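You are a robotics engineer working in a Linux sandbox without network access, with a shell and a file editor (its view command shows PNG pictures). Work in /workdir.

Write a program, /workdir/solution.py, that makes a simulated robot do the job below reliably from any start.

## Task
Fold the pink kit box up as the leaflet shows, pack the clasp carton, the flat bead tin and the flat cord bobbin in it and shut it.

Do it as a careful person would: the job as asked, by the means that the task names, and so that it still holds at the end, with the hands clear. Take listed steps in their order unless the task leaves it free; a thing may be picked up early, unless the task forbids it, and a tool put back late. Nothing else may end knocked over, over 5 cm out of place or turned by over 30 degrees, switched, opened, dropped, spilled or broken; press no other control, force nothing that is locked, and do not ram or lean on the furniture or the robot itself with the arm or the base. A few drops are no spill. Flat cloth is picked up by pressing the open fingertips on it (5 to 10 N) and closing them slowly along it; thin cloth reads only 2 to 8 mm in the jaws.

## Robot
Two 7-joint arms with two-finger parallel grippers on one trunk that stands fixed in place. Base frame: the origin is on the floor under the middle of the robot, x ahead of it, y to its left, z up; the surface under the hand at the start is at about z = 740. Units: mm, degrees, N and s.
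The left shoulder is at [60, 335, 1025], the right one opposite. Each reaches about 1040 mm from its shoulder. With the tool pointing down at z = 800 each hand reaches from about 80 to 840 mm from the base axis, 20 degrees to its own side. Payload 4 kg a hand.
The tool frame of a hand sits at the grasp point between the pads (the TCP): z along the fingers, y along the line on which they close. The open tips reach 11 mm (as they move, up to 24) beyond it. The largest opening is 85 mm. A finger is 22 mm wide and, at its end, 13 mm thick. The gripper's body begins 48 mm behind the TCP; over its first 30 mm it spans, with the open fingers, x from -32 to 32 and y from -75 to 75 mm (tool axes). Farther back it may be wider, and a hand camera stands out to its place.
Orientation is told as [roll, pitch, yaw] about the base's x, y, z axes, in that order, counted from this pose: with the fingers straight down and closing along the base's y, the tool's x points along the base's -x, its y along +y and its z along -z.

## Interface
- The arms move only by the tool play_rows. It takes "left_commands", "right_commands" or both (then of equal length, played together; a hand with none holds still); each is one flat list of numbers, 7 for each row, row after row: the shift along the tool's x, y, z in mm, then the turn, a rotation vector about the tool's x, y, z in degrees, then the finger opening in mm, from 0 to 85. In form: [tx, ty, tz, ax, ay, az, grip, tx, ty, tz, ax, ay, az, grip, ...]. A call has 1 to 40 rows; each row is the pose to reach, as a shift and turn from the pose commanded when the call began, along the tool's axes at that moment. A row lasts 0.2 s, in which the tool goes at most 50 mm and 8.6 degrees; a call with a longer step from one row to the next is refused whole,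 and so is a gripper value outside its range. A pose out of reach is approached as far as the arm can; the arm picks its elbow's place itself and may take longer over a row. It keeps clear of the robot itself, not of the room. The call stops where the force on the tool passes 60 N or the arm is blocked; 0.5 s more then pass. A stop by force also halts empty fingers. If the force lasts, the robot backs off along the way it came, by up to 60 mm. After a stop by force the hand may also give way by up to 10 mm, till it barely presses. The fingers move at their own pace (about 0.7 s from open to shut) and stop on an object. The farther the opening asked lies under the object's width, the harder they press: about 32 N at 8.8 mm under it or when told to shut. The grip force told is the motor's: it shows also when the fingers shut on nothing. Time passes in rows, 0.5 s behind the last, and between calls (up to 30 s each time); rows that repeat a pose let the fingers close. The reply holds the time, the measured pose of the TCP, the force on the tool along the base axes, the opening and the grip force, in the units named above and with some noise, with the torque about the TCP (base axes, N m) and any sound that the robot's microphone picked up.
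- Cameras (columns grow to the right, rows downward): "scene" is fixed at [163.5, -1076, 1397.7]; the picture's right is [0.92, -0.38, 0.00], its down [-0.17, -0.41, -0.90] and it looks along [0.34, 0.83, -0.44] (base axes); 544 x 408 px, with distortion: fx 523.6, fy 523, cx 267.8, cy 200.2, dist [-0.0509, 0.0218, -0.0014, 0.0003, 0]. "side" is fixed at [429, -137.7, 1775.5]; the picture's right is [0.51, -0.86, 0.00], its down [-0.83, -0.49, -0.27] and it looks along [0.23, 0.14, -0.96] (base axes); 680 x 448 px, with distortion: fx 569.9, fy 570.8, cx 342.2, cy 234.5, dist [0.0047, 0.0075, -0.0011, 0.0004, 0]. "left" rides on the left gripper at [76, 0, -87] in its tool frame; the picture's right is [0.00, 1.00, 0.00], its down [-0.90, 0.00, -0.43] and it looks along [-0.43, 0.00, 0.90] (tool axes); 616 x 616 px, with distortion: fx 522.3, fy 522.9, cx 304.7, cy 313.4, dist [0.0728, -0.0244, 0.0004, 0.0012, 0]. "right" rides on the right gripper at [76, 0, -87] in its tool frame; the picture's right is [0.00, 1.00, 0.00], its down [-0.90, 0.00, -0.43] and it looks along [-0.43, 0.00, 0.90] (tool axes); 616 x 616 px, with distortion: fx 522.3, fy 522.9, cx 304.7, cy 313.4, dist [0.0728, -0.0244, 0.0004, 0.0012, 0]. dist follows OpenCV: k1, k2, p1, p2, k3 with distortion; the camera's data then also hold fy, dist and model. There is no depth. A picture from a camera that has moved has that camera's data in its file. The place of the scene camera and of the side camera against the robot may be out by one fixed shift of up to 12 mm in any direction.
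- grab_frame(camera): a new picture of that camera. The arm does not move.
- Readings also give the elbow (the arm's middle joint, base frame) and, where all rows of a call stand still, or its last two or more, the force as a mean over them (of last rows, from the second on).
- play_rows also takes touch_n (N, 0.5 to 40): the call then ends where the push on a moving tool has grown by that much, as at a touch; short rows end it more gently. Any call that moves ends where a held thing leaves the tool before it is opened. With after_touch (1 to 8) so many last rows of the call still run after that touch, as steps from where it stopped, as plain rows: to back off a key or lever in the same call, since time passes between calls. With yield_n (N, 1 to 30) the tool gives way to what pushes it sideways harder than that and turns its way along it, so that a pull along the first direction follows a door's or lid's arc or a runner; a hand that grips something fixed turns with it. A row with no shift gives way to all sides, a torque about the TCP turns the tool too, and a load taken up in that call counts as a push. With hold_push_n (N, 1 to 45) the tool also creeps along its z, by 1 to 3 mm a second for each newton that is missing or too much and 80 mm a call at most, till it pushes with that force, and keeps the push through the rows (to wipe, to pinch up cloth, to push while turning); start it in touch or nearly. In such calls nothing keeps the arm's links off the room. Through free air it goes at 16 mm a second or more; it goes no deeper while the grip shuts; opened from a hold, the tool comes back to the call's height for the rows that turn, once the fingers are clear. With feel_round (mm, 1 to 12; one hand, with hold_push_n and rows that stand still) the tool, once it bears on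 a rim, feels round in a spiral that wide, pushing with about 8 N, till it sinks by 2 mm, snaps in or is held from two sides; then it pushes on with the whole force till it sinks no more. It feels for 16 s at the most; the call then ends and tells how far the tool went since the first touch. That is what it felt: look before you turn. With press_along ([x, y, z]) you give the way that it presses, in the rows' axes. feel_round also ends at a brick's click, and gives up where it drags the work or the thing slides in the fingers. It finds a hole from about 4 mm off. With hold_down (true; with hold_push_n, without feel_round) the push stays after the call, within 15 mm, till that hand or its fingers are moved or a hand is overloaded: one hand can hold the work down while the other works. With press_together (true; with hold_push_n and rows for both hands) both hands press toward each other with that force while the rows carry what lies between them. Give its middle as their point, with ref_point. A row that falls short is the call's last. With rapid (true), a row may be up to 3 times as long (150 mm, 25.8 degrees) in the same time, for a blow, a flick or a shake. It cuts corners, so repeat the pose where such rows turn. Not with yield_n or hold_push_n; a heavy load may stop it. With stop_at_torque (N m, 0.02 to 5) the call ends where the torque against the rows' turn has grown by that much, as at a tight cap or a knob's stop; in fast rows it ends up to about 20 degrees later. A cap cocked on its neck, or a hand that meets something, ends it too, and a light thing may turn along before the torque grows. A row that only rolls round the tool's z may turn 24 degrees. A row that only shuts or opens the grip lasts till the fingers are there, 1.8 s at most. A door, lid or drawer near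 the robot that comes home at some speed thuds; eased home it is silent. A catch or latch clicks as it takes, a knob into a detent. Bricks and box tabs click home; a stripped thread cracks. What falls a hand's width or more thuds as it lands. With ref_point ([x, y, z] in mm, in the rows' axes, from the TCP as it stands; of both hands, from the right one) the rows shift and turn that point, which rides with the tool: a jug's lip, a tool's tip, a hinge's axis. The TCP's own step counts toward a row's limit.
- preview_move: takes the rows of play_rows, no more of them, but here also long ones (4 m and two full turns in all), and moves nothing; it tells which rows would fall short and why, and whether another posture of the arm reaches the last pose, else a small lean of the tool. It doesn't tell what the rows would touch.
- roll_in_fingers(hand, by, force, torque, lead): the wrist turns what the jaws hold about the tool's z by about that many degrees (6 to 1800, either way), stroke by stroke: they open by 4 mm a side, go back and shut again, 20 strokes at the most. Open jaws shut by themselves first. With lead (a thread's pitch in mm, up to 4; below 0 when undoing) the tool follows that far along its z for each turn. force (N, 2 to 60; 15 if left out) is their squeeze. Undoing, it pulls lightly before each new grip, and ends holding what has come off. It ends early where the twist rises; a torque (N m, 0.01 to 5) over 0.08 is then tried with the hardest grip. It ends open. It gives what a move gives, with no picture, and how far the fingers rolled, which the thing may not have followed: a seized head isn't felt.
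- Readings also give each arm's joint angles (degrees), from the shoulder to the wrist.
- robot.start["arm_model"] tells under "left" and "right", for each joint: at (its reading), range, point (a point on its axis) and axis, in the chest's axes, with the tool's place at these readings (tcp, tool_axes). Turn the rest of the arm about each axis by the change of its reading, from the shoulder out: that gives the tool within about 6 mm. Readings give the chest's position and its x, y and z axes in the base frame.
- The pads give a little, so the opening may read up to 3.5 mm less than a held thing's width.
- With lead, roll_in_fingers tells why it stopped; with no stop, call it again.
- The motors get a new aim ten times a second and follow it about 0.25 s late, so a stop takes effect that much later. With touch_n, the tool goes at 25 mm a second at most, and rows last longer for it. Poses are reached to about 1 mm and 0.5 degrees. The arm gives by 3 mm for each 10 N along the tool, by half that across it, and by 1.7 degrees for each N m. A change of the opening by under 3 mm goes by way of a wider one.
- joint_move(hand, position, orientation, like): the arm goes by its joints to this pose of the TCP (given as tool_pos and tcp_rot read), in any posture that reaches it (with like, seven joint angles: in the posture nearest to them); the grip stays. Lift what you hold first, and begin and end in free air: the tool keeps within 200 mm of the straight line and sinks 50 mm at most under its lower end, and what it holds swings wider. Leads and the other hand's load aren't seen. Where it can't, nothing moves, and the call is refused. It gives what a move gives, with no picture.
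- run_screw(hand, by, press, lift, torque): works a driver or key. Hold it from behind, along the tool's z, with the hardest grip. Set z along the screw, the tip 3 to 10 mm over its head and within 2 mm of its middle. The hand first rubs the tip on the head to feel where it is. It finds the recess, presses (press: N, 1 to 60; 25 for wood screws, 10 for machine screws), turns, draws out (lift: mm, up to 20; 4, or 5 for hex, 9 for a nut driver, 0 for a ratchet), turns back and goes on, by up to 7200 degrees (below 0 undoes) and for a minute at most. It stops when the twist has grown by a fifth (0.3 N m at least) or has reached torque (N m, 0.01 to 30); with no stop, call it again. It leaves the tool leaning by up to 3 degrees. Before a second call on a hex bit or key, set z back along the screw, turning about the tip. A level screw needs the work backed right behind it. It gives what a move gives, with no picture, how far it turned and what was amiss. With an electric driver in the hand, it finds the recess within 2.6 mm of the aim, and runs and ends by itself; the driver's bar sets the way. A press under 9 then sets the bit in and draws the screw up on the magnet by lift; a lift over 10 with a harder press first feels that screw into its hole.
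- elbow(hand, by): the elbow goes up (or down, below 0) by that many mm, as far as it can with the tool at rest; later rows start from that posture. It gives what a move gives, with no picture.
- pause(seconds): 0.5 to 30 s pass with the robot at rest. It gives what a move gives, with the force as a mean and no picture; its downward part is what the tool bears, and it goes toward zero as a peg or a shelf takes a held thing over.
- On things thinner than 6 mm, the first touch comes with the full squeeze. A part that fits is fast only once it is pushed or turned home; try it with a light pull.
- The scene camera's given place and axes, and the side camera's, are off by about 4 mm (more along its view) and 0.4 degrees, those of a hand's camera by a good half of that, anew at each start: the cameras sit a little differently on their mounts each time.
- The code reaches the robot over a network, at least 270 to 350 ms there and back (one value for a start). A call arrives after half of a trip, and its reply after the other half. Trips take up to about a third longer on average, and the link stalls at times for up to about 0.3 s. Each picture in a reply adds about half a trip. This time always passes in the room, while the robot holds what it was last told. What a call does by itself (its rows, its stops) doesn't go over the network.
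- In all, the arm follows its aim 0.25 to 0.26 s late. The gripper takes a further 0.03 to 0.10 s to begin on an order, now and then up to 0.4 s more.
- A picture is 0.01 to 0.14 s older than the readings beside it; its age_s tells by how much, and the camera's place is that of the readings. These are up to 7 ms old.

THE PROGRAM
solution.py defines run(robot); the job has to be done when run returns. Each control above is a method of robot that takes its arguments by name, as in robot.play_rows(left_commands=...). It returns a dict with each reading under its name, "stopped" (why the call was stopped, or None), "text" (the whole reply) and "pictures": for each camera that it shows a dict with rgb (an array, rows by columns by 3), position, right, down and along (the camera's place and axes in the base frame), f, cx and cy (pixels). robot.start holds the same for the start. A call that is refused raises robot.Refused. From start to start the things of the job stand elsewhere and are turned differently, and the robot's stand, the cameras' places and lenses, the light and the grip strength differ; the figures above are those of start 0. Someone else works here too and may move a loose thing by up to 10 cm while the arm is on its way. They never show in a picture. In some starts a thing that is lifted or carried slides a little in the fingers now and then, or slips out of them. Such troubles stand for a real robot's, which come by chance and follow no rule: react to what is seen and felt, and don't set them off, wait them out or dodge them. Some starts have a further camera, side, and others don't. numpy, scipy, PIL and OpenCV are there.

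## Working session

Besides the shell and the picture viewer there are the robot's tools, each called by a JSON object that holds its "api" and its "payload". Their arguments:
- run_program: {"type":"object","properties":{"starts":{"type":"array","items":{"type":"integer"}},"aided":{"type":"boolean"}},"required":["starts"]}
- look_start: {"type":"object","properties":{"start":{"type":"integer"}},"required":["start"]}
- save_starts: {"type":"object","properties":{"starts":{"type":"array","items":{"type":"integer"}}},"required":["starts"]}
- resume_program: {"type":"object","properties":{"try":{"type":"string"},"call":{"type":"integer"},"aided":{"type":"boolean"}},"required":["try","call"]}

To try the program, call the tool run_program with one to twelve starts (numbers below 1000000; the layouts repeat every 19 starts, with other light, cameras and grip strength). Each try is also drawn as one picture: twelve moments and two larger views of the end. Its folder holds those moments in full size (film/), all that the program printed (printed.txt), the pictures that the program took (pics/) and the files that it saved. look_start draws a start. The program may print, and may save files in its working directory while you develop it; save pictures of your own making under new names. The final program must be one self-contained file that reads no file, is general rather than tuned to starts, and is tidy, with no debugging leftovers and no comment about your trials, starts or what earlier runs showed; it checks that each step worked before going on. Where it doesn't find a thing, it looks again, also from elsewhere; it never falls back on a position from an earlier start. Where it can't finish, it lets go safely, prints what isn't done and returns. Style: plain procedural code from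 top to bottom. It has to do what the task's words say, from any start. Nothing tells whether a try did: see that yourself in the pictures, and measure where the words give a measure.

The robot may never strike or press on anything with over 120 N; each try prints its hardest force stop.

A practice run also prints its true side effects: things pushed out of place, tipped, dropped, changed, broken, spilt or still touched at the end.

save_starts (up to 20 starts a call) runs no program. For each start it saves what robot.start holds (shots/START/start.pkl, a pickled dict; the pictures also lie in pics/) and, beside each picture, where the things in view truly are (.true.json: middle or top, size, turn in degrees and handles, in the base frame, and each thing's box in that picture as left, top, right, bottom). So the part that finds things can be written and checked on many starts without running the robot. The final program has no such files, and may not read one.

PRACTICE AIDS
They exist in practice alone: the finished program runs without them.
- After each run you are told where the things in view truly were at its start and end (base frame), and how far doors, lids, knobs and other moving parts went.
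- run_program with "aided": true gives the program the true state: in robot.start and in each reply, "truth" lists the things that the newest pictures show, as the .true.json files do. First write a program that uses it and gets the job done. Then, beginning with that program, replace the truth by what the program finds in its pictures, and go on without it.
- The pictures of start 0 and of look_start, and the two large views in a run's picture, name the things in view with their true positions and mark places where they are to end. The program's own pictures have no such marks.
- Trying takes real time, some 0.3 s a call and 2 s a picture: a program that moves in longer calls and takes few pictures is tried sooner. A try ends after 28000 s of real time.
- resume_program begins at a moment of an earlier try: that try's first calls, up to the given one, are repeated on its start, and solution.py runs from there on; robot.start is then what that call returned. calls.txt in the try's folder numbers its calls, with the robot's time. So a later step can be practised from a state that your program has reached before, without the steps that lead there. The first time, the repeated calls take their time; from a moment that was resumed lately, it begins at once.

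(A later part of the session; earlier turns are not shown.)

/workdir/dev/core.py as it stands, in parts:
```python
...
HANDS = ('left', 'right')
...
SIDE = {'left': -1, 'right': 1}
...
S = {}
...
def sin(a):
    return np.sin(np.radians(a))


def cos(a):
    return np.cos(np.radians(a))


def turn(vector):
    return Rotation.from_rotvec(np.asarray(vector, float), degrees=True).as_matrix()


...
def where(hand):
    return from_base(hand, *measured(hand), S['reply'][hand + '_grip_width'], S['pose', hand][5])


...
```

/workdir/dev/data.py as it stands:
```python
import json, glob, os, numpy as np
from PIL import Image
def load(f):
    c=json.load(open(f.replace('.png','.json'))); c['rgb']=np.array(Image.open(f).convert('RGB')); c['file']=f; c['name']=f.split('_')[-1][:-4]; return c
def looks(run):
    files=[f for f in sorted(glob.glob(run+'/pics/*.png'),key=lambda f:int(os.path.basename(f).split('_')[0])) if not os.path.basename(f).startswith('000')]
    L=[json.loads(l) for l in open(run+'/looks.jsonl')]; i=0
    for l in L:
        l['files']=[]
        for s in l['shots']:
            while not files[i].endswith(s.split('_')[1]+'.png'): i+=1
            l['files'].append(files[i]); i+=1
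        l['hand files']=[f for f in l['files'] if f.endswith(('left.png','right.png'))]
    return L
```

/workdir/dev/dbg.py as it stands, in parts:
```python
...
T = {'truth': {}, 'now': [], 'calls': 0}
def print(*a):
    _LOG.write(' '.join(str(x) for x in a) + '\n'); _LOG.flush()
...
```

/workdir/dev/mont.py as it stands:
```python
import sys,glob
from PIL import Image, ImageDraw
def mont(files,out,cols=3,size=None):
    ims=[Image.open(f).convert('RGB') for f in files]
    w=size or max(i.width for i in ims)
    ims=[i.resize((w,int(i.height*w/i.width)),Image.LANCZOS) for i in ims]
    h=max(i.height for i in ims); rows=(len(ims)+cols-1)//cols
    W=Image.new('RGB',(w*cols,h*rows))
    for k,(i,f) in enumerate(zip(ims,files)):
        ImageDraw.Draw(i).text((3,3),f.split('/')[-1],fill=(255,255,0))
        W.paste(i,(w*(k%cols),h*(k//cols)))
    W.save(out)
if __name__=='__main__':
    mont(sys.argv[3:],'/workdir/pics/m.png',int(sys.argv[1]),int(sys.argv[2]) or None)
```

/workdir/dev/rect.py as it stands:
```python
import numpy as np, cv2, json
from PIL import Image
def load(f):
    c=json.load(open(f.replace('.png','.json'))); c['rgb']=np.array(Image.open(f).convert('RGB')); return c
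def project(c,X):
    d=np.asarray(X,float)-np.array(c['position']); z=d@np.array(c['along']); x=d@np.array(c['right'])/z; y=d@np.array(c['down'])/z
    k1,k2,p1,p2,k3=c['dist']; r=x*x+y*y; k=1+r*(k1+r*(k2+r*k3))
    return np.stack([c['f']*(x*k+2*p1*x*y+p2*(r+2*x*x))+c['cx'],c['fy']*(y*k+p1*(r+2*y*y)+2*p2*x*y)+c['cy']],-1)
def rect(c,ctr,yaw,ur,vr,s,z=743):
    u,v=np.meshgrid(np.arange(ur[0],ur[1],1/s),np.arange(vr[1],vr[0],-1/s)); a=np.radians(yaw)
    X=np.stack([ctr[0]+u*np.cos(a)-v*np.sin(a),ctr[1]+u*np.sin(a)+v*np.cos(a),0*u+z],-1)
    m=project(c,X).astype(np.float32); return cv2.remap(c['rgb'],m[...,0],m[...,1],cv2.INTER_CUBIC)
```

View /workdir/pics/m.png

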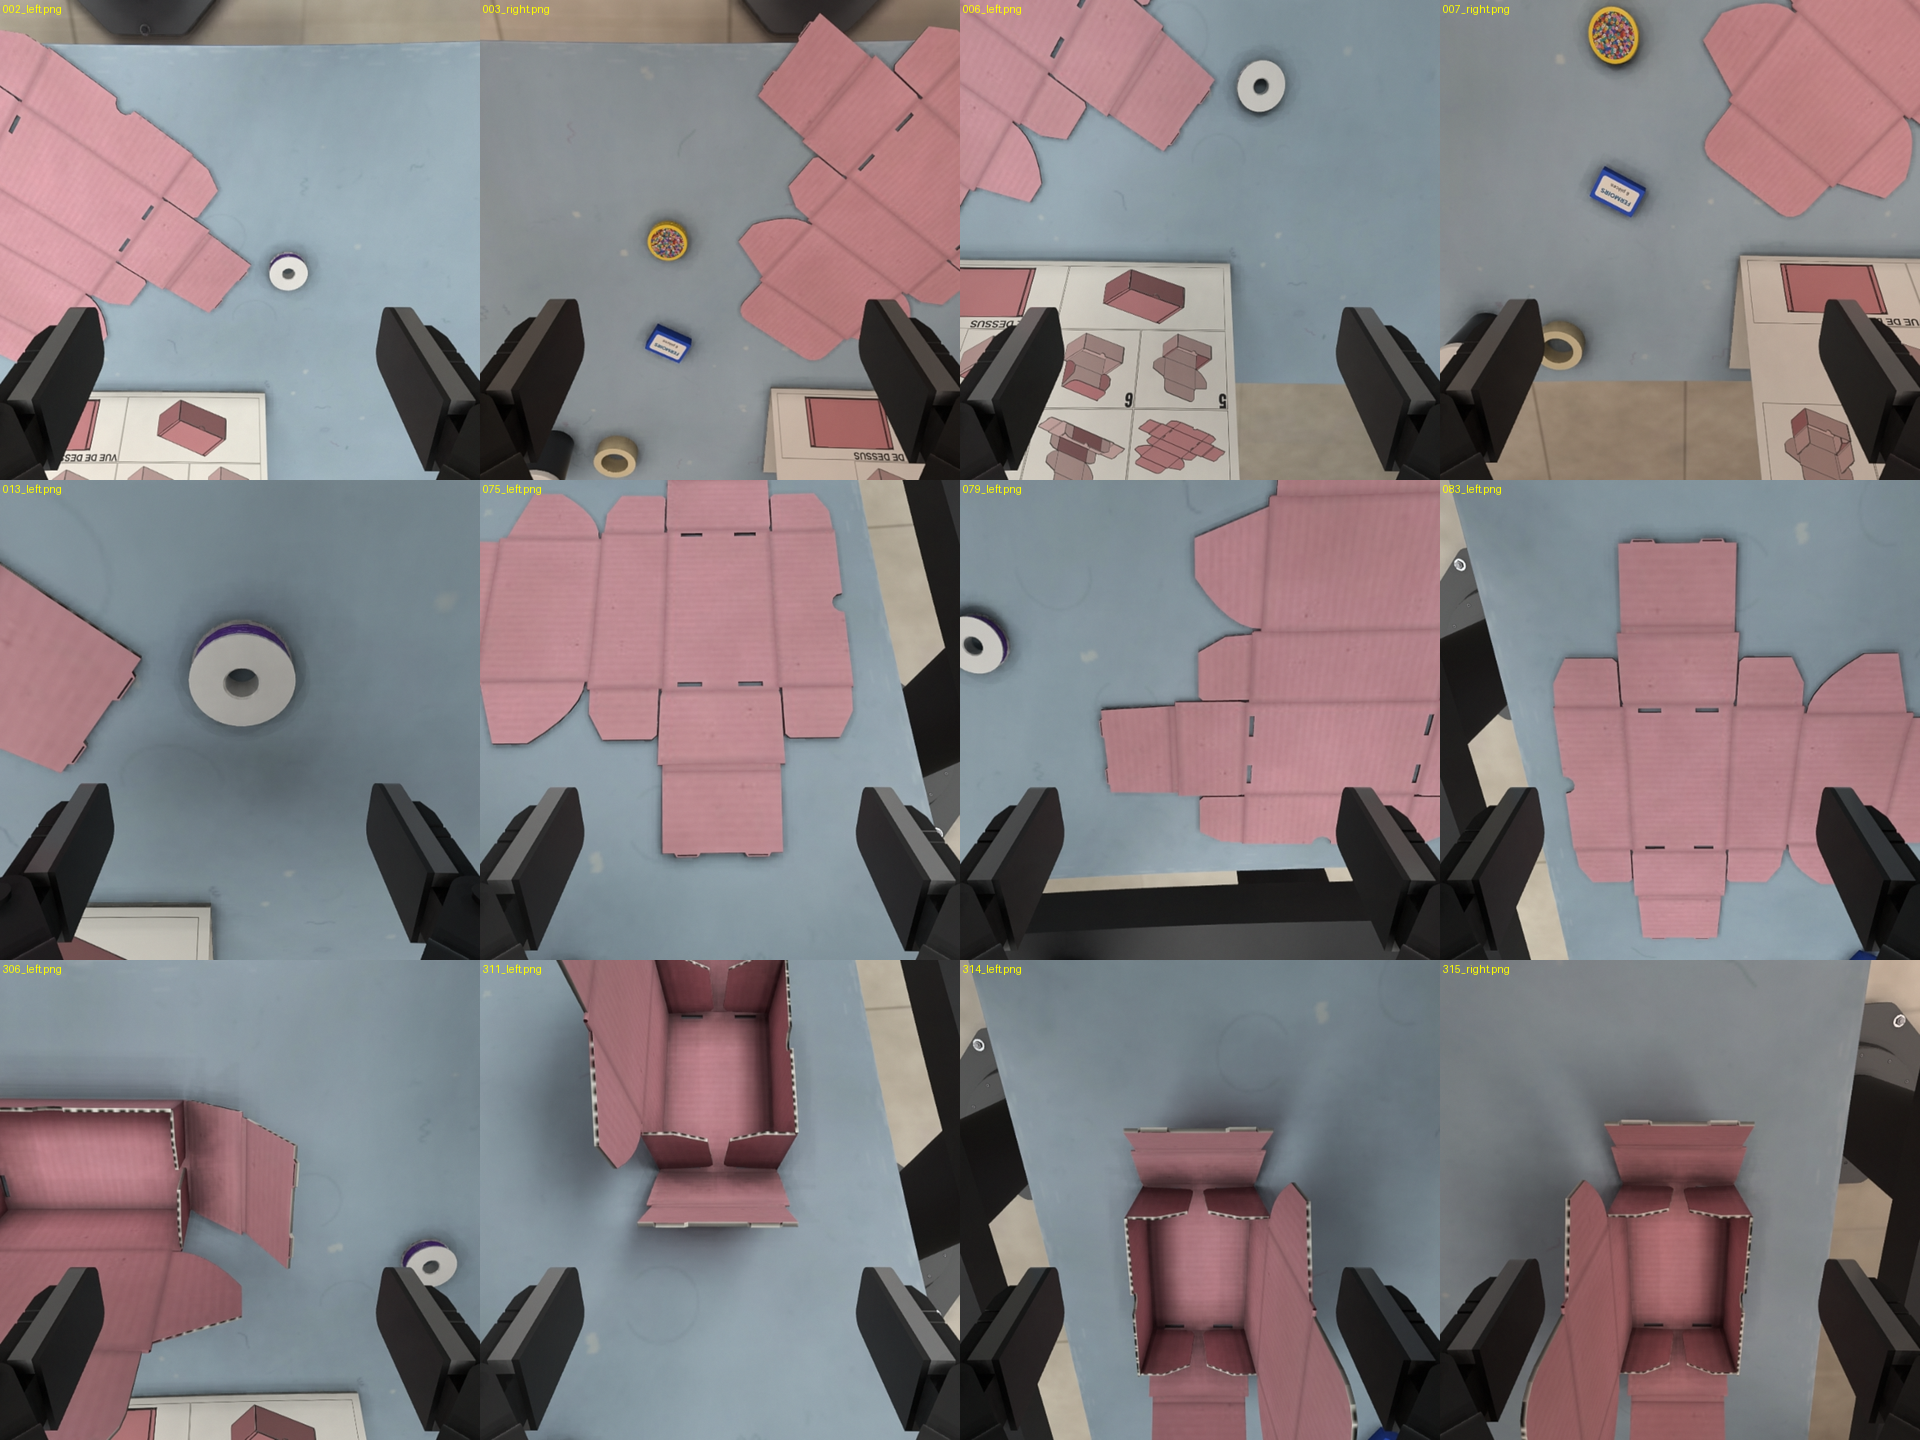

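```bash
cd /workdir && python3 - <<'E'
import sys; sys.path.insert(0,'dev')
from data import *; from rect import project
import cv2
np.set_printoptions(precision=2,suppress=True,linewidth=200)
def chroma(c):
    x=np.log(cv2.GaussianBlur(c['rgb'].astype(np.float32),(0,0),0.8)+6)
    return np.dstack([x[...,0]-x[...,1],x[...,2]-x[...,1],x.mean(2)])
rows={}
for run in sorted(glob.glob('runs/042_*')):
    L=looks(run); T=L[2]['truth']
    for h in (0,1):
        P=[load(L[i]['files'][h]) for i in (0,1)]
        C=[chroma(c) for c in P]; a=np.concatenate([x[:390].reshape(-1,3) for x in C]); a=a[a[:,2]>np.median(a[:,2])-0.5]
        ref=np.median(a[a[:,0]<np.percentile(a[:,0],45)],0); rows.setdefault('table',[]).append(ref)
        for c,x in zip(P,C):
            def add(n,X):
                p=project(c,X).round().astype(int); ok=(p>2).all(1)&(p[:,0]<613)&(p[:,1]<385)
                if ok.all(): rows.setdefault(n,[]).append(np.median(x[p[:,1],p[:,0]],0)-ref)
            ring=lambda n,r:np.array(T[n]['centre'])+np.array([[r*np.cos(t),r*np.sin(t),8] for t in np.arange(0,6.28,.3)])
            add('bobbin',ring('flat cord bobbin',17)); add('hole',ring('flat cord bobbin',2)); add('near',ring('flat cord bobbin',34))
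            add('rim',ring('flat bead tin',23)); add('label',ring('clasp carton',9)); add('pink',ring('pink kit box',40)-[0,0,7])
            y=np.radians(T['clasp carton']['yaw']); add('blue',np.array(T['clasp carton']['centre'])+[[s*25*np.cos(y)-t*np.sin(y),s*25*np.sin(y)+t*np.cos(y),8] for s in(-1,1) for t in range(-15,16,5)])
for n,r in rows.items(): r=np.array(r); print(n,len(r),r.min(0),np.median(r,0),r.max(0))
from mont import mont
from rect import rect
ims=[]
for run in sorted(glob.glob('runs/042_*')):
    for l in looks(run):
        if l['tag'].startswith('hover'):
            t=l['truth'][l['tag'][6:]]; ims.append(rect(load(l['files'][0]),t['centre'],t['yaw'],(-45,45),(-45,45),2,756))
ims=ims[:20]+[ims[0]*0]*(20-len(ims)); Image.fromarray(np.vstack([np.hstack(ims[i:i+10]) for i in (0,10)])).save('pics/m.png')
E
```

```text
table 20 [-0.16 -0.    4.88] [-0.1   0.04  5.01] [-0.03  0.08  5.24]
bobbin 9 [ 0.1  -0.09  0.25] [ 0.12 -0.08  0.28] [ 0.13 -0.08  0.42]
hole 9 [ 0.   -0.08 -0.98] [ 0.07 -0.04 -0.65] [ 0.12  0.02 -0.35]
near 9 [-0.   -0.   -0.19] [ 0.    0.   -0.13] [0.01 0.01 0.03]
pink 9 [ 0.39 -0.01 -0.09] [ 0.41 -0.01  0.04] [ 0.42 -0.    0.21]
label 9 [ 0.07 -0.1   0.15] [ 0.12 -0.1   0.25] [ 0.13 -0.05  0.32]
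blue 8 [-0.33  0.09 -0.56] [-0.26  0.59 -0.49] [-0.02  0.66 -0.37]
rim 10 [ 0.18 -0.97 -0.42] [ 0.23 -0.75 -0.17] [ 0.25 -0.29 -0.13]
```

View /workdir/pics/m.png

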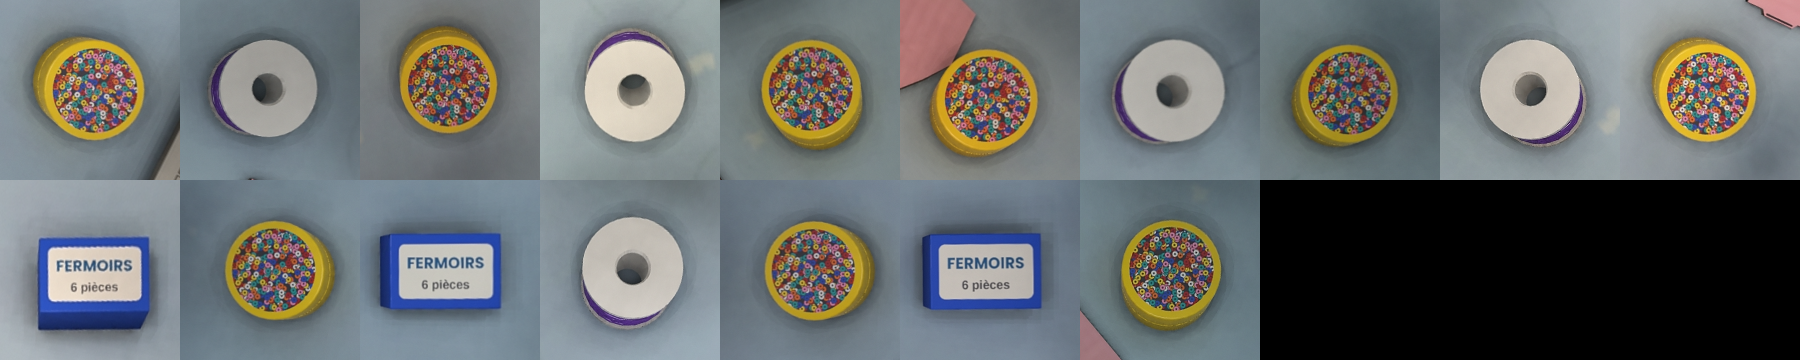

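```bash
cd /workdir && cat > dev/vision.py <<'E'


# ---------------------------------------------------------------- pictures

def project(shot, points, lens=None):
    """Pixels of points in the base frame; lens corrects the camera's mount (shift in mm, turn in degrees)."""
    centre, axes = camera_pose(shot, lens)
    local = (points - centre) @ axes
    depth = np.maximum(local[..., 2], 1.0)
    x, y = np.clip(local[..., 0] / depth, -1, 1), np.clip(local[..., 1] / depth, -1, 1)
    k1, k2, p1, p2, k3 = shot['dist']
    r = x * x + y * y
    k = 1 + r * (k1 + r * (k2 + r * k3))
    return np.stack([shot['f'] * (x * k + 2 * p1 * x * y + p2 * (r + 2 * x * x)) + shot['cx'],
                     shot['fy'] * (y * k + p1 * (r + 2 * y * y) + 2 * p2 * x * y) + shot['cy']], -1)


def camera_pose(shot, lens=None):
    lens = S['lens', shot['name']] if lens is None else lens
    return shot['position'] + shot['axes'] @ lens[:3], shot['axes'] @ turn(lens[3:])


def sample(image, pixels):
    flat = pixels.reshape(-1, 1, 2) if pixels.ndim < 3 else pixels
    return cv2.remap(image, flat.astype(np.float32), None, cv2.INTER_LINEAR).reshape(pixels.shape[:-1])


def ramp(value, low, high):
    return np.clip((value - low) / (high - low), 0, 1).astype(np.float32)


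def digest(name, picture):
    """Adds maps of the colours that matter to a hand camera's picture, judged against the colour of the table."""
    shot = dict(picture, name=name, position=np.array(picture['position'], float))
    left, _, right = np.linalg.svd(np.array([picture['right'], picture['down'], picture['along']], float).T)
    shot['axes'] = left @ right
    rgb = cv2.GaussianBlur(np.asarray(picture['rgb'], np.float32), (0, 0), 0.7) + 6
    rows, columns = np.indices(rgb.shape[:2])
    fingers = (rows > shot['cy'] + 0.115 * shot['fy']) & (np.abs(columns - shot['cx']) > 0.28 * shot['f'])
    red, blue, light = np.log(rgb[..., 0] / rgb[..., 1]), np.log(rgb[..., 2] / rgb[..., 1]), np.log(rgb.mean(2))
    if ('table colour', name) not in S:
        table = ~fingers & (light > np.percentile(light, 70) - 0.5)
        table &= red < np.percentile(red[table], 30)
        S['table colour', name] = [np.median(x[table]) for x in (red, blue, light)]
    red, blue, light = [x - level for x, level in zip((red, blue, light), S['table colour', name])]
    seen = shot['seen'] = (~fingers).astype(np.float32)
    shot['redness'] = rgb[..., 1] * (np.exp(red) - 1.1)
    shot['pink'] = seen * ramp(red, 0.17, 0.31) * ramp(blue, -0.25, -0.12)
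    shot['table'] = seen * ramp(np.hypot(red, blue), 0.1, 0.06) * (light > -0.8)
    shot['white'] = seen * ramp(np.hypot(red - 0.125, blue + 0.09), 0.1, 0.05) * (light > -0.7)
    shot['yellow'] = seen * ramp(blue, -0.3, -0.7)
    shot['blue'] = seen * ramp(blue - red, 0.3, 0.7) * (red < 0.1)
    return shot


def from_above(shot, colour, xs, ys, height):
    points = np.stack([*np.meshgrid(xs, ys, indexing='ij'), np.full((len(xs), len(ys)), S['table'] + height)], -1)
    return sample(shot[colour], project(shot, points))


def free_depth(shots):
    """The x of the table's front edge and of the foot of the leaflet."""
    xs, ys = np.arange(150.0, 1100, 3), np.arange(-420.0, 421, 6)
    seen, table, pink, white = [sum(from_above(shot, c, xs, ys, 0) for shot in shots) for c in ('seen', 'table', 'pink', 'white')]
    front = xs[np.argmax(table.sum(1) > 0.4 * (seen - pink).sum(1) + 10)]
    middle = np.abs(ys) < 130
    paper = (white[:, middle].sum(1) > 0.4 * seen[:, middle].sum(1) + 3) & (xs > front + 300)
    return front, xs[np.argmax(paper)] if paper.any() else xs[-1]


# ---------------------------------------------------------------- the three things to pack

def pattern(name, yaw):
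    """Weights that pick out the top of a thing: its coloured band, less what lies inside and outside that band."""
    x, y = np.meshgrid(np.arange(-40.0, 41), np.arange(-40.0, 41), indexing='ij')
    if name == CARTON:
        beyond, band = np.maximum(np.abs(x * cos(yaw) + y * sin(yaw)) - 28, np.abs(y * cos(yaw) - x * sin(yaw)) - 19), 4.5
    else:
        beyond, band = np.hypot(x, y) - 25, 4 if name == TIN else 16.5
    zones = [np.clip(np.minimum(beyond - a, b - beyond) + 0.5, 0, 1) for a, b in ((-band, 0), (-band - 8, -band), (0, 5))]
    return sum(weight * zone / zone.sum() for weight, zone in zip((1, -0.4, -0.4 if name != BOBBIN else -1), zones)).astype(np.float32)


def spot(name, shots, near=None, reach=170, height=16):
    """[x, y, yaw] of a thing in the base frame, or None."""
    xs, ys = np.arange(200.0, 1000), np.arange(-620.0, 621)
    if near is not None:
        xs, ys = [np.arange(c - reach, c + reach) for c in near[:2]]
    best, found = 0.3, None
    for shot in shots:
        top = from_above(shot, COLOUR[name], xs, ys, height)
        if top.sum() < 200:
            continue
        for yaw in range(0, 180 if name == CARTON else 1, 6 if near is None else 3):
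            _, score, _, (j, i) = cv2.minMaxLoc(cv2.filter2D(top, -1, pattern(name, yaw), borderType=cv2.BORDER_CONSTANT))
            if score > best:
                best, found = score, np.array([xs[i], ys[j], yaw])
    S['score'] = best
    return found


# ---------------------------------------------------------------- the box

def mirrored(half):
    return half + [(-u, v) for u, v in half[::-1]]


def list_panels():
    """name: (parent, a point of its crease, the way it points from there, outline), all in the flat blank."""
    panels = {'base': (None, (0, 0), (0, 1), mirrored([(93, -54), (93, 54)])),
              'front': ('base', (0, -54), (0, -1), mirrored([(4, -113), (10, -119), (10, -122.3), (90, -122.3), (90, -54)])),
              'back': ('base', (0, 54), (0, 1), mirrored([(90, 54), (90, 123)])),
              'lid': ('back', (0, 123), (0, 1), mirrored([(82, 123), (82, 228)])),
              'tuck': ('lid', (0, 228), (0, 1), mirrored([(78, 228), (78, 268), (75, 279), (67, 287), (56, 290)]))}
    ear = [(90, 56), (136, 56), (139, 60), (139, 105), (116, 119), (90, 120.5)]
    for hand, s in SIDE.items():
        for name, parent, crease, outline in (
                ('front ear', 'front', 90, [(u, -v) for u, v in ear]),
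                ('back ear', 'back', 90, ear),
                ('outer wall', 'base', 93, [(93, -55), (162.5, -55), (162.5, 55), (93, 55)]),
                ('wall top', hand + ' outer wall', 162.5, [(162.5, -51), (169, -51), (169, 51), (162.5, 51)]),
                ('inner wall', hand + ' wall top', 169, [(169, -50.5), (235, -47.5), (235, 47.5), (169, 50.5)]),
                ('wing', 'lid', 82, [(82, 124.5), (104, 132.7), (120, 143), (132, 155), (142, 169), (142, 199), (82, 221.5)])):
            panels[hand + ' ' + name] = (parent, (s * crease, 0), (s, 0), [(s * u, v) for u, v in outline])
    return panels


PANELS = list_panels()
CREASES = list(PANELS)[1:]


def panel_at(points):
    """Number (from 1) of the panel at these points of the flat blank, 0 beside it."""
    cells = np.clip(np.rint((points[..., :2] + 300) * 4), 0, 2399).astype(int)
    return S['sheet'][cells[..., 1], cells[..., 0]]


def draw_blank():
    """Lays out points along the outlines of the panels and over their faces."""
    S['sheet'] = np.zeros((2400, 2400), np.uint8)
    rows = []
    for number, (_, _, _, outline) in enumerate(PANELS.values()):
        corners = np.array(outline, np.float32)
        cv2.fillPoly(S['sheet'], [np.rint((corners + 300) * 4).astype(np.int32)], number + 1)
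        sense = np.sign(cv2.contourArea(corners, True))
        for a, b in zip(corners, np.roll(corners, -1, 0)):
            length = np.linalg.norm(b - a)
            count = int(length / 6)
            rows += [[number, *(a + (b - a) * (i + 0.5) / count), *(sense * (b - a)[::-1] * [1, -1] / length)] for i in range(count)]
    rows = np.array(rows)
    S['outline'] = rows[:, 0].astype(int), rows[:, 1:3], rows[:, 3:], panel_at(rows[:, 1:3] + 0.6 * rows[:, 3:]) == 0
    grid = np.mgrid[-230:231:23, -115:290:22].reshape(2, -1).T
    grid = grid[panel_at(grid) > 0]
    S['faces'] = panel_at(grid) - 1, grid


def placings(box):
    """For each panel the 4 x 4 matrix that takes it from the flat blank to the base frame."""
    out = {}
    for name, (parent, (u, v), (du, dv), _) in PANELS.items():
        matrix = np.eye(4)
        if parent:
            matrix[:3, :3] = turn([dv * box[name], -du * box[name], 0])
            matrix[:3, 3] = [u, v, 1.5] - matrix[:3, :3] @ [u, v, 1.5]
            matrix = out[parent] @ matrix
        else:
            matrix[:3, :3], matrix[:3, 3] = turn([0, 0, box['yaw']]), [box['x'], box['y'], S['table']]
        out[name] = matrix
    return np.array(list(out.values()))


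def place(matrices, panels, points):
    return np.einsum('nij,nj->ni', matrices[panels, :3, :3], points) + matrices[panels, :3, 3]


def first_hit(matrices, centre, targets):
    """How far along the rays from centre to the targets (1 at the target) the nearest card lies."""
    eye = np.einsum('pji,pj->pi', matrices[:, :3, :3], centre - matrices[:, :3, 3])
    rays = (targets - centre) @ matrices[:, :3, :3]
    along = (3.0 * (eye[:, 2] > 1.5) - eye[:, 2])[:, None] / (rays[..., 2] + 1e-9)
    hit = panel_at(eye[:, None] + rays * along[..., None]) == np.arange(1, len(matrices) + 1)[:, None]
    return np.where(hit & (along > 0), along, np.inf).min(0)


def match_edges(shot, box, span):
    """Seeks the borders of pink that the box would show, up to span pixels from where they are expected."""
    panels, flat, outward, cut = S['outline']
    matrices, centre = placings(box), camera_pose(shot)[0]
    above = np.einsum('pi,pi->p', matrices[:, :3, 2], centre - matrices[:, :3, 3])[panels] > 1.5
    local = np.column_stack([flat, 3.0 * above])
    points = place(matrices, panels, local)
    out = np.einsum('nij,nj->ni', matrices[panels, :3, :2], outward)
    across = matrices[panels, :3, 2] * np.where(above, -3.0, 3.0)[:, None]
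    pixels, inner, ahead, behind = project(shot, np.array([points, points - 4 * out, points + 2 * np.cross(out, across), points + across]))
    normal = (ahead - pixels)[:, ::-1] * [1, -1]
    length = np.linalg.norm(normal, axis=1) + 1e-9
    normal /= length[:, None]
    width = np.sum((pixels - inner) * normal, 1)
    normal *= np.sign(width)[:, None]
    sideways = np.cross(points - centre, np.cross(out, across))
    sideways *= (np.sign(np.sum(sideways * out, 1)) / (np.linalg.norm(sideways, axis=1) + 1e-9))[:, None]
    front, beside = first_hit(matrices, centre, np.vstack([points - 1.5 * sideways, points + 2 * sideways])).reshape(2, -1)
    rim = cut & (np.sum((behind - pixels) * normal, 1) > 2) & (beside > 1)
    use = (np.abs(width) > 1) & (length > 2) & (np.abs(front - 1) < 0.03) & (rim | np.isinf(beside))
    use &= (sample(shot['seen'], pixels + 5 * normal) > 0.99) & (sample(shot['seen'], pixels - 5 * normal) > 0.99)
    if not use.any():
        return panels[use], local[use], pixels[use], normal[use], np.zeros(0)
    steps = np.arange(-span - 2, span + 2.1, 0.5)
    lines = pixels[use, None] + steps[:, None] * normal[use, None]
    pink, redness = sample(shot['pink'], lines), sample(shot['redness'], lines)
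    fall = redness[:, 2:-6] - redness[:, 6:-2]
    good = (pink[:, :-8] > 0.6) & (np.minimum(pink[:, 6:-2], pink[:, 8:]) < 0.5) & (fall > 3) & (sample(shot['seen'], lines)[:, 8:] > 0.99)
    merit = good * fall / (1 + (steps[4:-4] / span) ** 2 * 2)
    offset = np.where(good.any(1), steps[4:-4][merit.argmax(1)], np.nan)
    return panels[use], local[use], pixels[use] + np.nan_to_num(offset)[:, None] * normal[use], normal[use], offset


def agreement(shots, box, span):
    """Scores how well the pictures show this box: points for borders found, minus points for borders missed."""
    offsets = np.concatenate([match_edges(shot, box, span)[4] for shot in shots])
    return np.nan_to_num(1 - np.abs(offsets) / span, nan=-0.7)


def fit_box(shots, box, creases, spans, lenses=False):
    """Moves the box, these creases and, if asked, the cameras' mounts till its borders lie on those in the pictures."""
    names = ['x', 'y', 'yaw', *creases]
    for span in spans:
        matches = [match_edges(shot, box, span) for shot in shots]
        matches = [[part[~np.isnan(match[4])] for part in match] for match in matches]
        start = np.array([box[name] for name in names] + [x for hand in HANDS if lenses for x in S['lens', hand]])
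        prior = np.where(np.arange(len(start)) < len(names), start, 0)
        slack = np.array([30, 30, 10] + [2] * len(creases) + [1.5, 1.5, 1.5, 0.15, 0.15, 0.15] * 2 * lenses)

        def misses(values):
            matrices = placings({**box, **dict(zip(names, values))})
            mounts = dict(zip(HANDS, values[len(names):].reshape(-1, 6)))
            return np.concatenate([np.sum((project(shot, place(matrices, panels, local), mounts.get(shot['name'])) - pixels) * normal, 1)
                                   for shot, (panels, local, pixels, normal, _) in zip(shots, matches)])

        values = start.copy()
        slopes = np.array([misses(values + step) - misses(values - step) for step in 0.05 * np.eye(len(values))]).T / 0.1
        for _ in range(4):
            miss = misses(values)
            weighted = slopes.T / (1 + (miss / (0.25 * span)) ** 2)
            values -= np.linalg.solve(weighted @ slopes + np.diag(slack ** -2.0), weighted @ miss + (values - prior) / slack ** 2)
        box = {**box, **dict(zip(names, values))}
        for hand, lens in zip(HANDS, values[len(names):].reshape(-1, 6)):
            S['lens', hand] = lens
    return box


def seek_box(shots, box, reach, swing):
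    """Shifts and turns the box as a whole to where its faces cover the most pink."""
    panels, grid = S['faces']
    points = place(placings({**box, 'x': 0, 'y': 0, 'yaw': 0}), panels, np.column_stack([grid, np.full(len(grid), 1.5)]))
    for step, angle in ((24, 8), (8, 2.5)):
        shifts = np.mgrid[-reach:reach + 1:step, -reach:reach + 1:step, 0:1].reshape(3, -1).T + [box['x'], box['y'], 0]
        soft = [[cv2.GaussianBlur(shot[c], (0, 0), step / 3) for shot in shots] for c in ('pink', 'seen')]
        best = -np.inf, box
        for yaw in box['yaw'] + np.arange(-swing, swing + 1, angle):
            pixels = [project(shot, shifts[:, None] + points @ turn([0, 0, yaw]).T) for shot in shots]
            pink, seen = [sum(sample(image, p) for image, p in zip(images, pixels)) for images in soft]
            score = ((pink - 0.4 * seen) / np.maximum(seen, 1)).sum(1)
            if score.max() > best[0]:
                best = score.max(), {**box, 'x': shifts[score.argmax(), 0], 'y': shifts[score.argmax(), 1], 'yaw': yaw}
        box, reach, swing = best[1], step, angle
    return box
E
cat > dev/vt.py <<'E'
import sys,time; sys.path.insert(0,'/workdir/dev')
from data import *
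exec(open('/workdir/dev/core.py').read())
CARTON,TIN,BOBBIN='clasp carton','flat bead tin','flat cord bobbin'; COLOUR={CARTON:'blue',TIN:'yellow',BOBBIN:'white'}
exec(open('/workdir/dev/vision.py').read())
np.set_printoptions(precision=1,suppress=True,linewidth=220)
def reset():
    S.clear(); S['table']=740.; draw_blank()
    for h in HANDS: S['lens',h]=np.zeros(6)
def shots(*ls): return [digest(c['name'],c) for l in ls for c in map(load,l['hand files'])]
TN={'front':'front wall','back':'back wall','tuck':'tuck flap','left wing':'left lid wing','right wing':'right lid wing'}
def truebox(l):
    T=l['truth']; b=T['pink kit box']
    return {'x':b['centre'][0],'y':b['centre'][1],'yaw':b['yaw'],**{n:T.get('pink kit box '+TN.get(n,n),{'now':0})['now'] for n in CREASES}}
def err(b,t):
    return np.array([b['x']-t['x'],b['y']-t['y'],(b['yaw']-t['yaw']+180)%360-180]),{''.join(w[0] for w in n.split()):(round(b[n]),round(t[n])) for n in CREASES if abs(b[n]-t[n])>4}
def overlay(shot,box,span=4):
    im=cv2.resize(shot['rgb'],None,fx=2,fy=2,interpolation=cv2.INTER_CUBIC); p,l,px,n,o=match_edges(shot,box,span)
    for a,b,c in zip(px,n,o):
        q=a-np.nan_to_num(c)*b; cv2.circle(im,tuple(np.rint(q*2+.5).astype(int).tolist()),2,(255,0,0) if np.isnan(c) else (0,255,0) if abs(c)<=1.5 else (255,255,0),-1)
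    return im
E
cat > /tmp/t1.py <<'E'
exec(open('/workdir/dev/vt.py').read())
for run in sorted(glob.glob('runs/042_*')):
    reset(); L=looks(run); t0=time.time(); sh=shots(L[0],L[1]); T=L[2]['truth']
    fd=free_depth(sh); t1=time.time()
    box=seek_box(sh,{'x':500,'y':0,'yaw':0,**{n:0 for n in CREASES}},264,180); t2=time.time()
    box=fit_box(sh,box,[],(14,7,4)); t3=time.time()
    it=[]
    for n in COLOUR:
        f=spot(n,sh); it.append('None' if f is None else f"{f[:2]-T[n]['centre'][:2]}{(f[2]-T[n]['yaw']+90)%180-90 if n==CARTON else ''} s{S['score']:.2f}")
    t4=time.time()
    cal=[l for l in L if l['tag']=='flat'][-1:]+[l for l in L if l['tag']=='calib']; cal=[cal[0],cal[1],cal[3]]; cs=shots(*cal); tb=truebox(cal[-1])
    b0=fit_box(cs,tb,[],(8,4)); b1=fit_box(cs,b0,[],(8,4,3),True)
    print(run[-2:],fd,err(box,truebox(L[2]))[0],'%.2f'%agreement(sh,box,6).mean(),*it,'|',err(b0,tb)[0],err(b1,tb)[0],'%.2f %.2f'%(agreement(cs,b1,3).mean(),0),S['lens','left'],S['lens','right'])
print(t1-t0,t2-t1,t3-t2,t4-t3,time.time()-t4)
Image.fromarray(np.hstack([overlay(cs[2],b1),overlay(cs[5],b1)])[:,200:2300]).save('pics/m.png')
E
python3 /tmp/t1.py
```

```text
19 (np.float64(354.0), np.float64(849.0)) [ 2.9 -1.5  0.2] 0.67 [3. 1.]-2.0 s0.67 None [ 3. -2.] s0.60 | [ 1.8 -1.4  0.4] [ 0.8 -1.2  0.6] 0.81 0.00 [ 1.2 -2.1  4.1  0.1  0.1 -0.1] [-0.9  0.3  2.8  0.3 -0.1 -0.3]
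21 (np.float64(252.0), np.float64(732.0)) [-2.1  0.4 -0.6] 0.71 [-5.  2.]-1.0 s0.76 [-2.  1.] s0.82 [0. 0.] s0.77 | [-0.6  0.8 -0.1] [-0.8  0.2 -0.2] 0.73 0.00 [-0.4  0.3 -3.8  0.  -0.1  0.1] [-2.9  3.2 -1.7 -0.   0.2 -0.1]
22 (np.float64(303.0), np.float64(786.0)) [ 0.6  1.4 -0. ] 0.82 [0. 2.]0.0 s0.82 [-1.  1.] s0.75 [2. 3.] s0.61 | [-0.3  1.1 -0. ] [-0.2  1.4 -0.4] 0.51 0.00 [-0.2  0.1  1.2  0.2 -0.1  0.4] [ 1.9  0.3  1.5  0.1 -0.2  0.3]
25 (np.float64(351.0), np.float64(822.0)) [-4.1 -0.6 -0.5] 0.60 [-5. -3.]-3.0 s0.72 [-5. -3.] s0.78 [ 1. -3.] s0.62 | [-1.2  0.9 -0.5] [-1.1  0.5 -0.7] 0.49 0.00 [ 1.2 -0.1 -2.2  0.   0.   0.3] [ 0.5 -0.3  6.1 -0.2  0.2  0.3]
26 (np.float64(453.0), np.float64(927.0)) [-1.  -3.3 -0.2] 0.72 [-2. -1.]-1.0 s0.70 [-2. -2.] s0.82 [ 3. -2.] s0.48 | [ 0.4  0.1 -0.1] [ 0.3 -0.1  0. ] 0.79 0.00 [ 0.1 -1.3  4.4  0.1  0.1  0.2] [-0.1  2.4 -0.2  0.   0.3  0.1]
27 (np.float64(351.0), np.float64(828.0)) [-0.1  0.4 -0.7] 0.79 [-3. -2.]-1.0 s0.65 [ 0. -2.] s0.82 [2. 0.] s0.63 | [0.3 0.3 0.3] [0.6 0.2 0.5] 0.74 0.00 [ 0.7  1.3  0.1  0.3 -0.2 -0.2] [ 1.   0.2 -0.9 -0.1  0.2 -0.3]
28 (np.float64(450.0), np.float64(915.0)) [-2.1 -0.9  0. ] 0.83 [-4.  0.]1.0 s0.70 [-3.  0.] s0.81 [-2.  4.] s0.57 | [-0.6  0.9 -0.1] [-1.2  0.6  0. ] 0.65 0.00 [-1.8  0.1 -2.1  0.  -0.1  0.4] [-0.4  1.5  1.2  0.   0.1 -0.1]
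31 (np.float64(351.0), np.float64(834.0)) [-1.9 -3.  -0.3] 0.59 [-2. -4.]0.0 s0.74 [-3. -4.] s0.76 [1. 0.] s0.70 | [ 0.5  0.  -0.4] [ 0.7 -0.4 -0.2] 0.64 0.00 [ 0.5 -1.3  1.6 -0.  -0.1 -0.2] [ 0.4  1.2  5.  -0.1  0.4 -0.3]
33 (np.float64(351.0), np.float64(822.0)) [-1.  -0.7 -0.5] 0.78 [-3. -2.]2.0 s0.81 [-4. -2.] s0.74 [1. 0.] s0.59 | [-0.5  1.9 -0.5] [-0.6  1.8 -0.5] 0.60 0.00 [-0.5  0.9  4.6  0.2  0.2 -0. ] [ 0.1  1.7  1.9 -0.   0.2  0.1]
34 (np.float64(351.0), np.float64(828.0)) [-1.2 -0.2 -0.1] 0.66 [-1. -1.]-1.0 s0.72 [-1. -1.] s0.73 [-2. -1.] s0.69 | [ 1.3 -0.2  0.2] [ 5.5 -1.4  0.6] 0.69 0.00 [ 0.3  2.3  1.9 -0.  -0.2 -0.4] [ 2.3  0.   2.2 -0.2  0.3 -0.6]
0.2781970500946045 2.294372081756592 0.08850979804992676 13.585342645645142 0.5956556797027588
```

```bash
cd /workdir && cat > /tmp/t2.py <<'E'
exec(open('/workdir/dev/vt.py').read())
res={}
for run in ['runs/042_start22','runs/042_start25','runs/042_start33','runs/042_start26','runs/042_start19']:
    reset(); L=looks(run); shots(L[0],L[1])
    cal=[l for l in L if l['tag']=='flat'][-1:]+[l for l in L if l['tag']=='calib']; cs=shots(*cal); tb=truebox(cal[-1])
    b0=fit_box(cs,tb,[],(8,4)); b1=fit_box(cs,b0,[],(8,4,3),True)
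    print(run[-2:],err(b1,tb)[0],S['lens','left'],S['lens','right'],[round(s['f']) for s in cs[:2]],cs[0]['cx'],cs[0]['dist'])
    out=[]
    for s in cs:
        b=fit_box([s],b1,[],(4,3)); p,l,px,n,o=match_edges(s,b,3)
        q=project(s,place(placings(b),p,l)); r=np.sum((px-q)*n,1); ok=~np.isnan(o)
        out.append(f"{err(b,b1)[0]} m{r[ok].mean():.1f} s{r[ok].std():.1f} {ok.mean():.1f}")
        for a,c,d in zip(p[ok],l[ok],r[ok]): res.setdefault((a,round(c[0]),round(c[1])),[]).append(d)
    print('  ',*out[:4],sep=' | '); print('  ',*out[4:],sep=' | ')
    if run.endswith('25'): Image.fromarray(np.hstack([overlay(cs[2],b1)[:1000,:1100],overlay(cs[7],b1)[:1000,300:1200]])).save('pics/m.png')
for k in (1,4,11,13,15,16): print(list(PANELS)[k],' '.join(f"{u},{v}:{np.mean(r):.1f}" for i,((a,u,v),r) in enumerate(sorted(res.items())) if a==k and len(r)>4 and (i%3==0 or k==16) and u>=0))
E
python3 /tmp/t2.py
```

```text
22 [-0.1  1.5 -0.4] [-0.3  0.4  1.2  0.3 -0.1  0.4] [ 2.   0.8  1.2  0.1 -0.2  0.3] [522, 522] 304.7 [0.0728, -0.0244, 0.0004, 0.0012, 0]
   | [-3.6 -8.9  0. ] m-0.3 s1.3 0.9 | [ -2.2 -10.6   0.6] m0.6 s0.9 0.9 | [-0.   0.7  0. ] m0.1 s0.6 1.0 | [-0.  -0.9  0. ] m0.2 s0.4 1.0
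   | [-0.3  0.5 -0.2] m0.2 s0.4 1.0 | [-0.1 -0.6  0.2] m0.1 s0.5 1.0 | [ 0.1  0.3 -0. ] m0.2 s0.5 1.0 | [-0.  -0.1  0.1] m0.2 s0.6 1.0
25 [-1.  -0.  -0.6] [ 1.5  1.1 -2.3  0.2  0.   0.2] [ 0.4  1.6  6.4 -0.1  0.2  0.3] [522, 522] 304.7 [0.0728, -0.0244, 0.0004, 0.0012, 0]
   | [-0.6 -7.6  0.7] m-0.3 s1.2 0.9 | [ -0.4 -10.6   1.3] m0.6 s0.8 0.9 | [-0.1  1.4 -0. ] m0.2 s0.5 1.0 | [-0.2 -0.6 -0. ] m0.2 s0.5 1.0
   | [-0.8  1.  -0.3] m0.2 s0.4 1.0 | [ 0.2 -0.7  0.2] m0.2 s0.5 1.0 | [ 0.1  0.6 -0.1] m0.1 s0.4 1.0 | [ 0. -1.  0.] m0.2 s0.4 1.0
33 [-0.6  1.8 -0.6] [-0.5  1.3  4.7  0.2  0.2 -0. ] [ 0.2  1.6  1.9 -0.   0.2  0.2] [522, 522] 304.7 [0.0728, -0.0244, 0.0004, 0.0012, 0]
   | [-0.3  8.8 -0.3] m0.7 s1.0 0.9 | [-0.2  9.7 -0.3] m-0.2 s0.5 1.0 | [0.  0.5 0. ] m0.1 s0.5 1.0 | [ 0.  -0.7  0. ] m0.1 s0.4 1.0
   | [-0.2  0.6 -0.2] m0.2 s0.5 1.0 | [-0.7 -0.4  0.2] m0.2 s0.4 1.0 | [0. 0. 0.] m0.1 s0.5 1.0 | [ 0.2 -0.4  0. ] m0.1 s0.5 1.0
26 [0.4 0.  0. ] [ 0.4 -1.   4.4  0.1  0.   0.1] [ 0.2  2.7 -0.2  0.1  0.3  0.1] [522, 522] 304.7 [0.0728, -0.0244, 0.0004, 0.0012, 0]
   | [ 0.6  0.4 -0.7] m0.0 s0.4 1.0 | [ 0.9 -0.5 -0.6] m0.1 s0.7 1.0 | [-0.3  0.2  0. ] m0.2 s0.6 1.0 | [-0.2 -0.3  0.1] m0.1 s0.5 1.0
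   | [ 0.2  0.5 -0.1] m0.2 s0.5 1.0 | [-0.6 -0.2  0.3] m0.3 s0.7 1.0 | [0.1 0.4 0.1] m0.1 s0.4 1.0 | [-0.1 -0.3  0.1] m0.1 s0.4 1.0
19 [ 0.9 -1.2  0.5] [ 1.2 -1.   4.2  0.1  0.1 -0.1] [-1.2  0.5  2.8  0.3 -0.1 -0.3] [522, 522] 304.7 [0.0728, -0.0244, 0.0004, 0.0012, 0]
   | [0.1 0.3 0.1] m0.1 s0.5 1.0 | [ 0.3 -0.6  0.2] m0.1 s0.4 1.0 | [-1.2  1.5 -0.1] m0.2 s0.4 1.0 | [ 0.2 -0.2 -0. ] m0.1 s0.6 1.0
   | [-0.8  0.6 -0.3] m0.4 s0.9 1.0 | [ 0.3 -0.9  0.2] m0.2 s0.4 1.0 | [-0.5  0.3 -0.1] m0.2 s0.4 1.0 | [ 0.3 -0.3 -0. ] m0.1 s0.5 1.0
front 7,-116:-0.5 25,-122:-0.0 44,-122:-0.0 62,-122:0.0 81,-122:0.0
tuck 3,290:0.0 22,290:-0.1 40,290:-0.2 62,288:0.0 78,231:-0.2 78,251:-0.0
right front ear 100,-120:-0.1 119,-117:-0.5 136,-107:-0.2 139,-89:0.2 139,-70:0.2
right outer wall 140,55:0.3 153,-55:0.2 159,55:0.3
right inner wall 172,50:0.4 184,-50:0.4 190,50:0.5 202,-49:0.4 208,49:0.4 220,-48:0.4 226,48:0.6 235,-44:0.1 235,-25:1.6 235,-6:0.1 235,13:0.1 235,32:1.6
right wing 85,220:-0.4 86,126:-0.0 91,218:-0.3 93,129:1.0 97,216:-0.2 100,131:1.0 103,214:-0.1 107,134:0.6 109,211:-0.2 112,138:0.7 115,209:-0.2 117,141:0.1 121,207:-0.1 123,146:-0.0 127,205:-0.1 129,152:-0.3 133,202:0.0 134,158:-0.4 139,200:-0.0 140,166:-0.2 142,172:-0.1 142,178:-0.1 142,184:-0.1 142,190:-0.2 142,196:-0.1
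```

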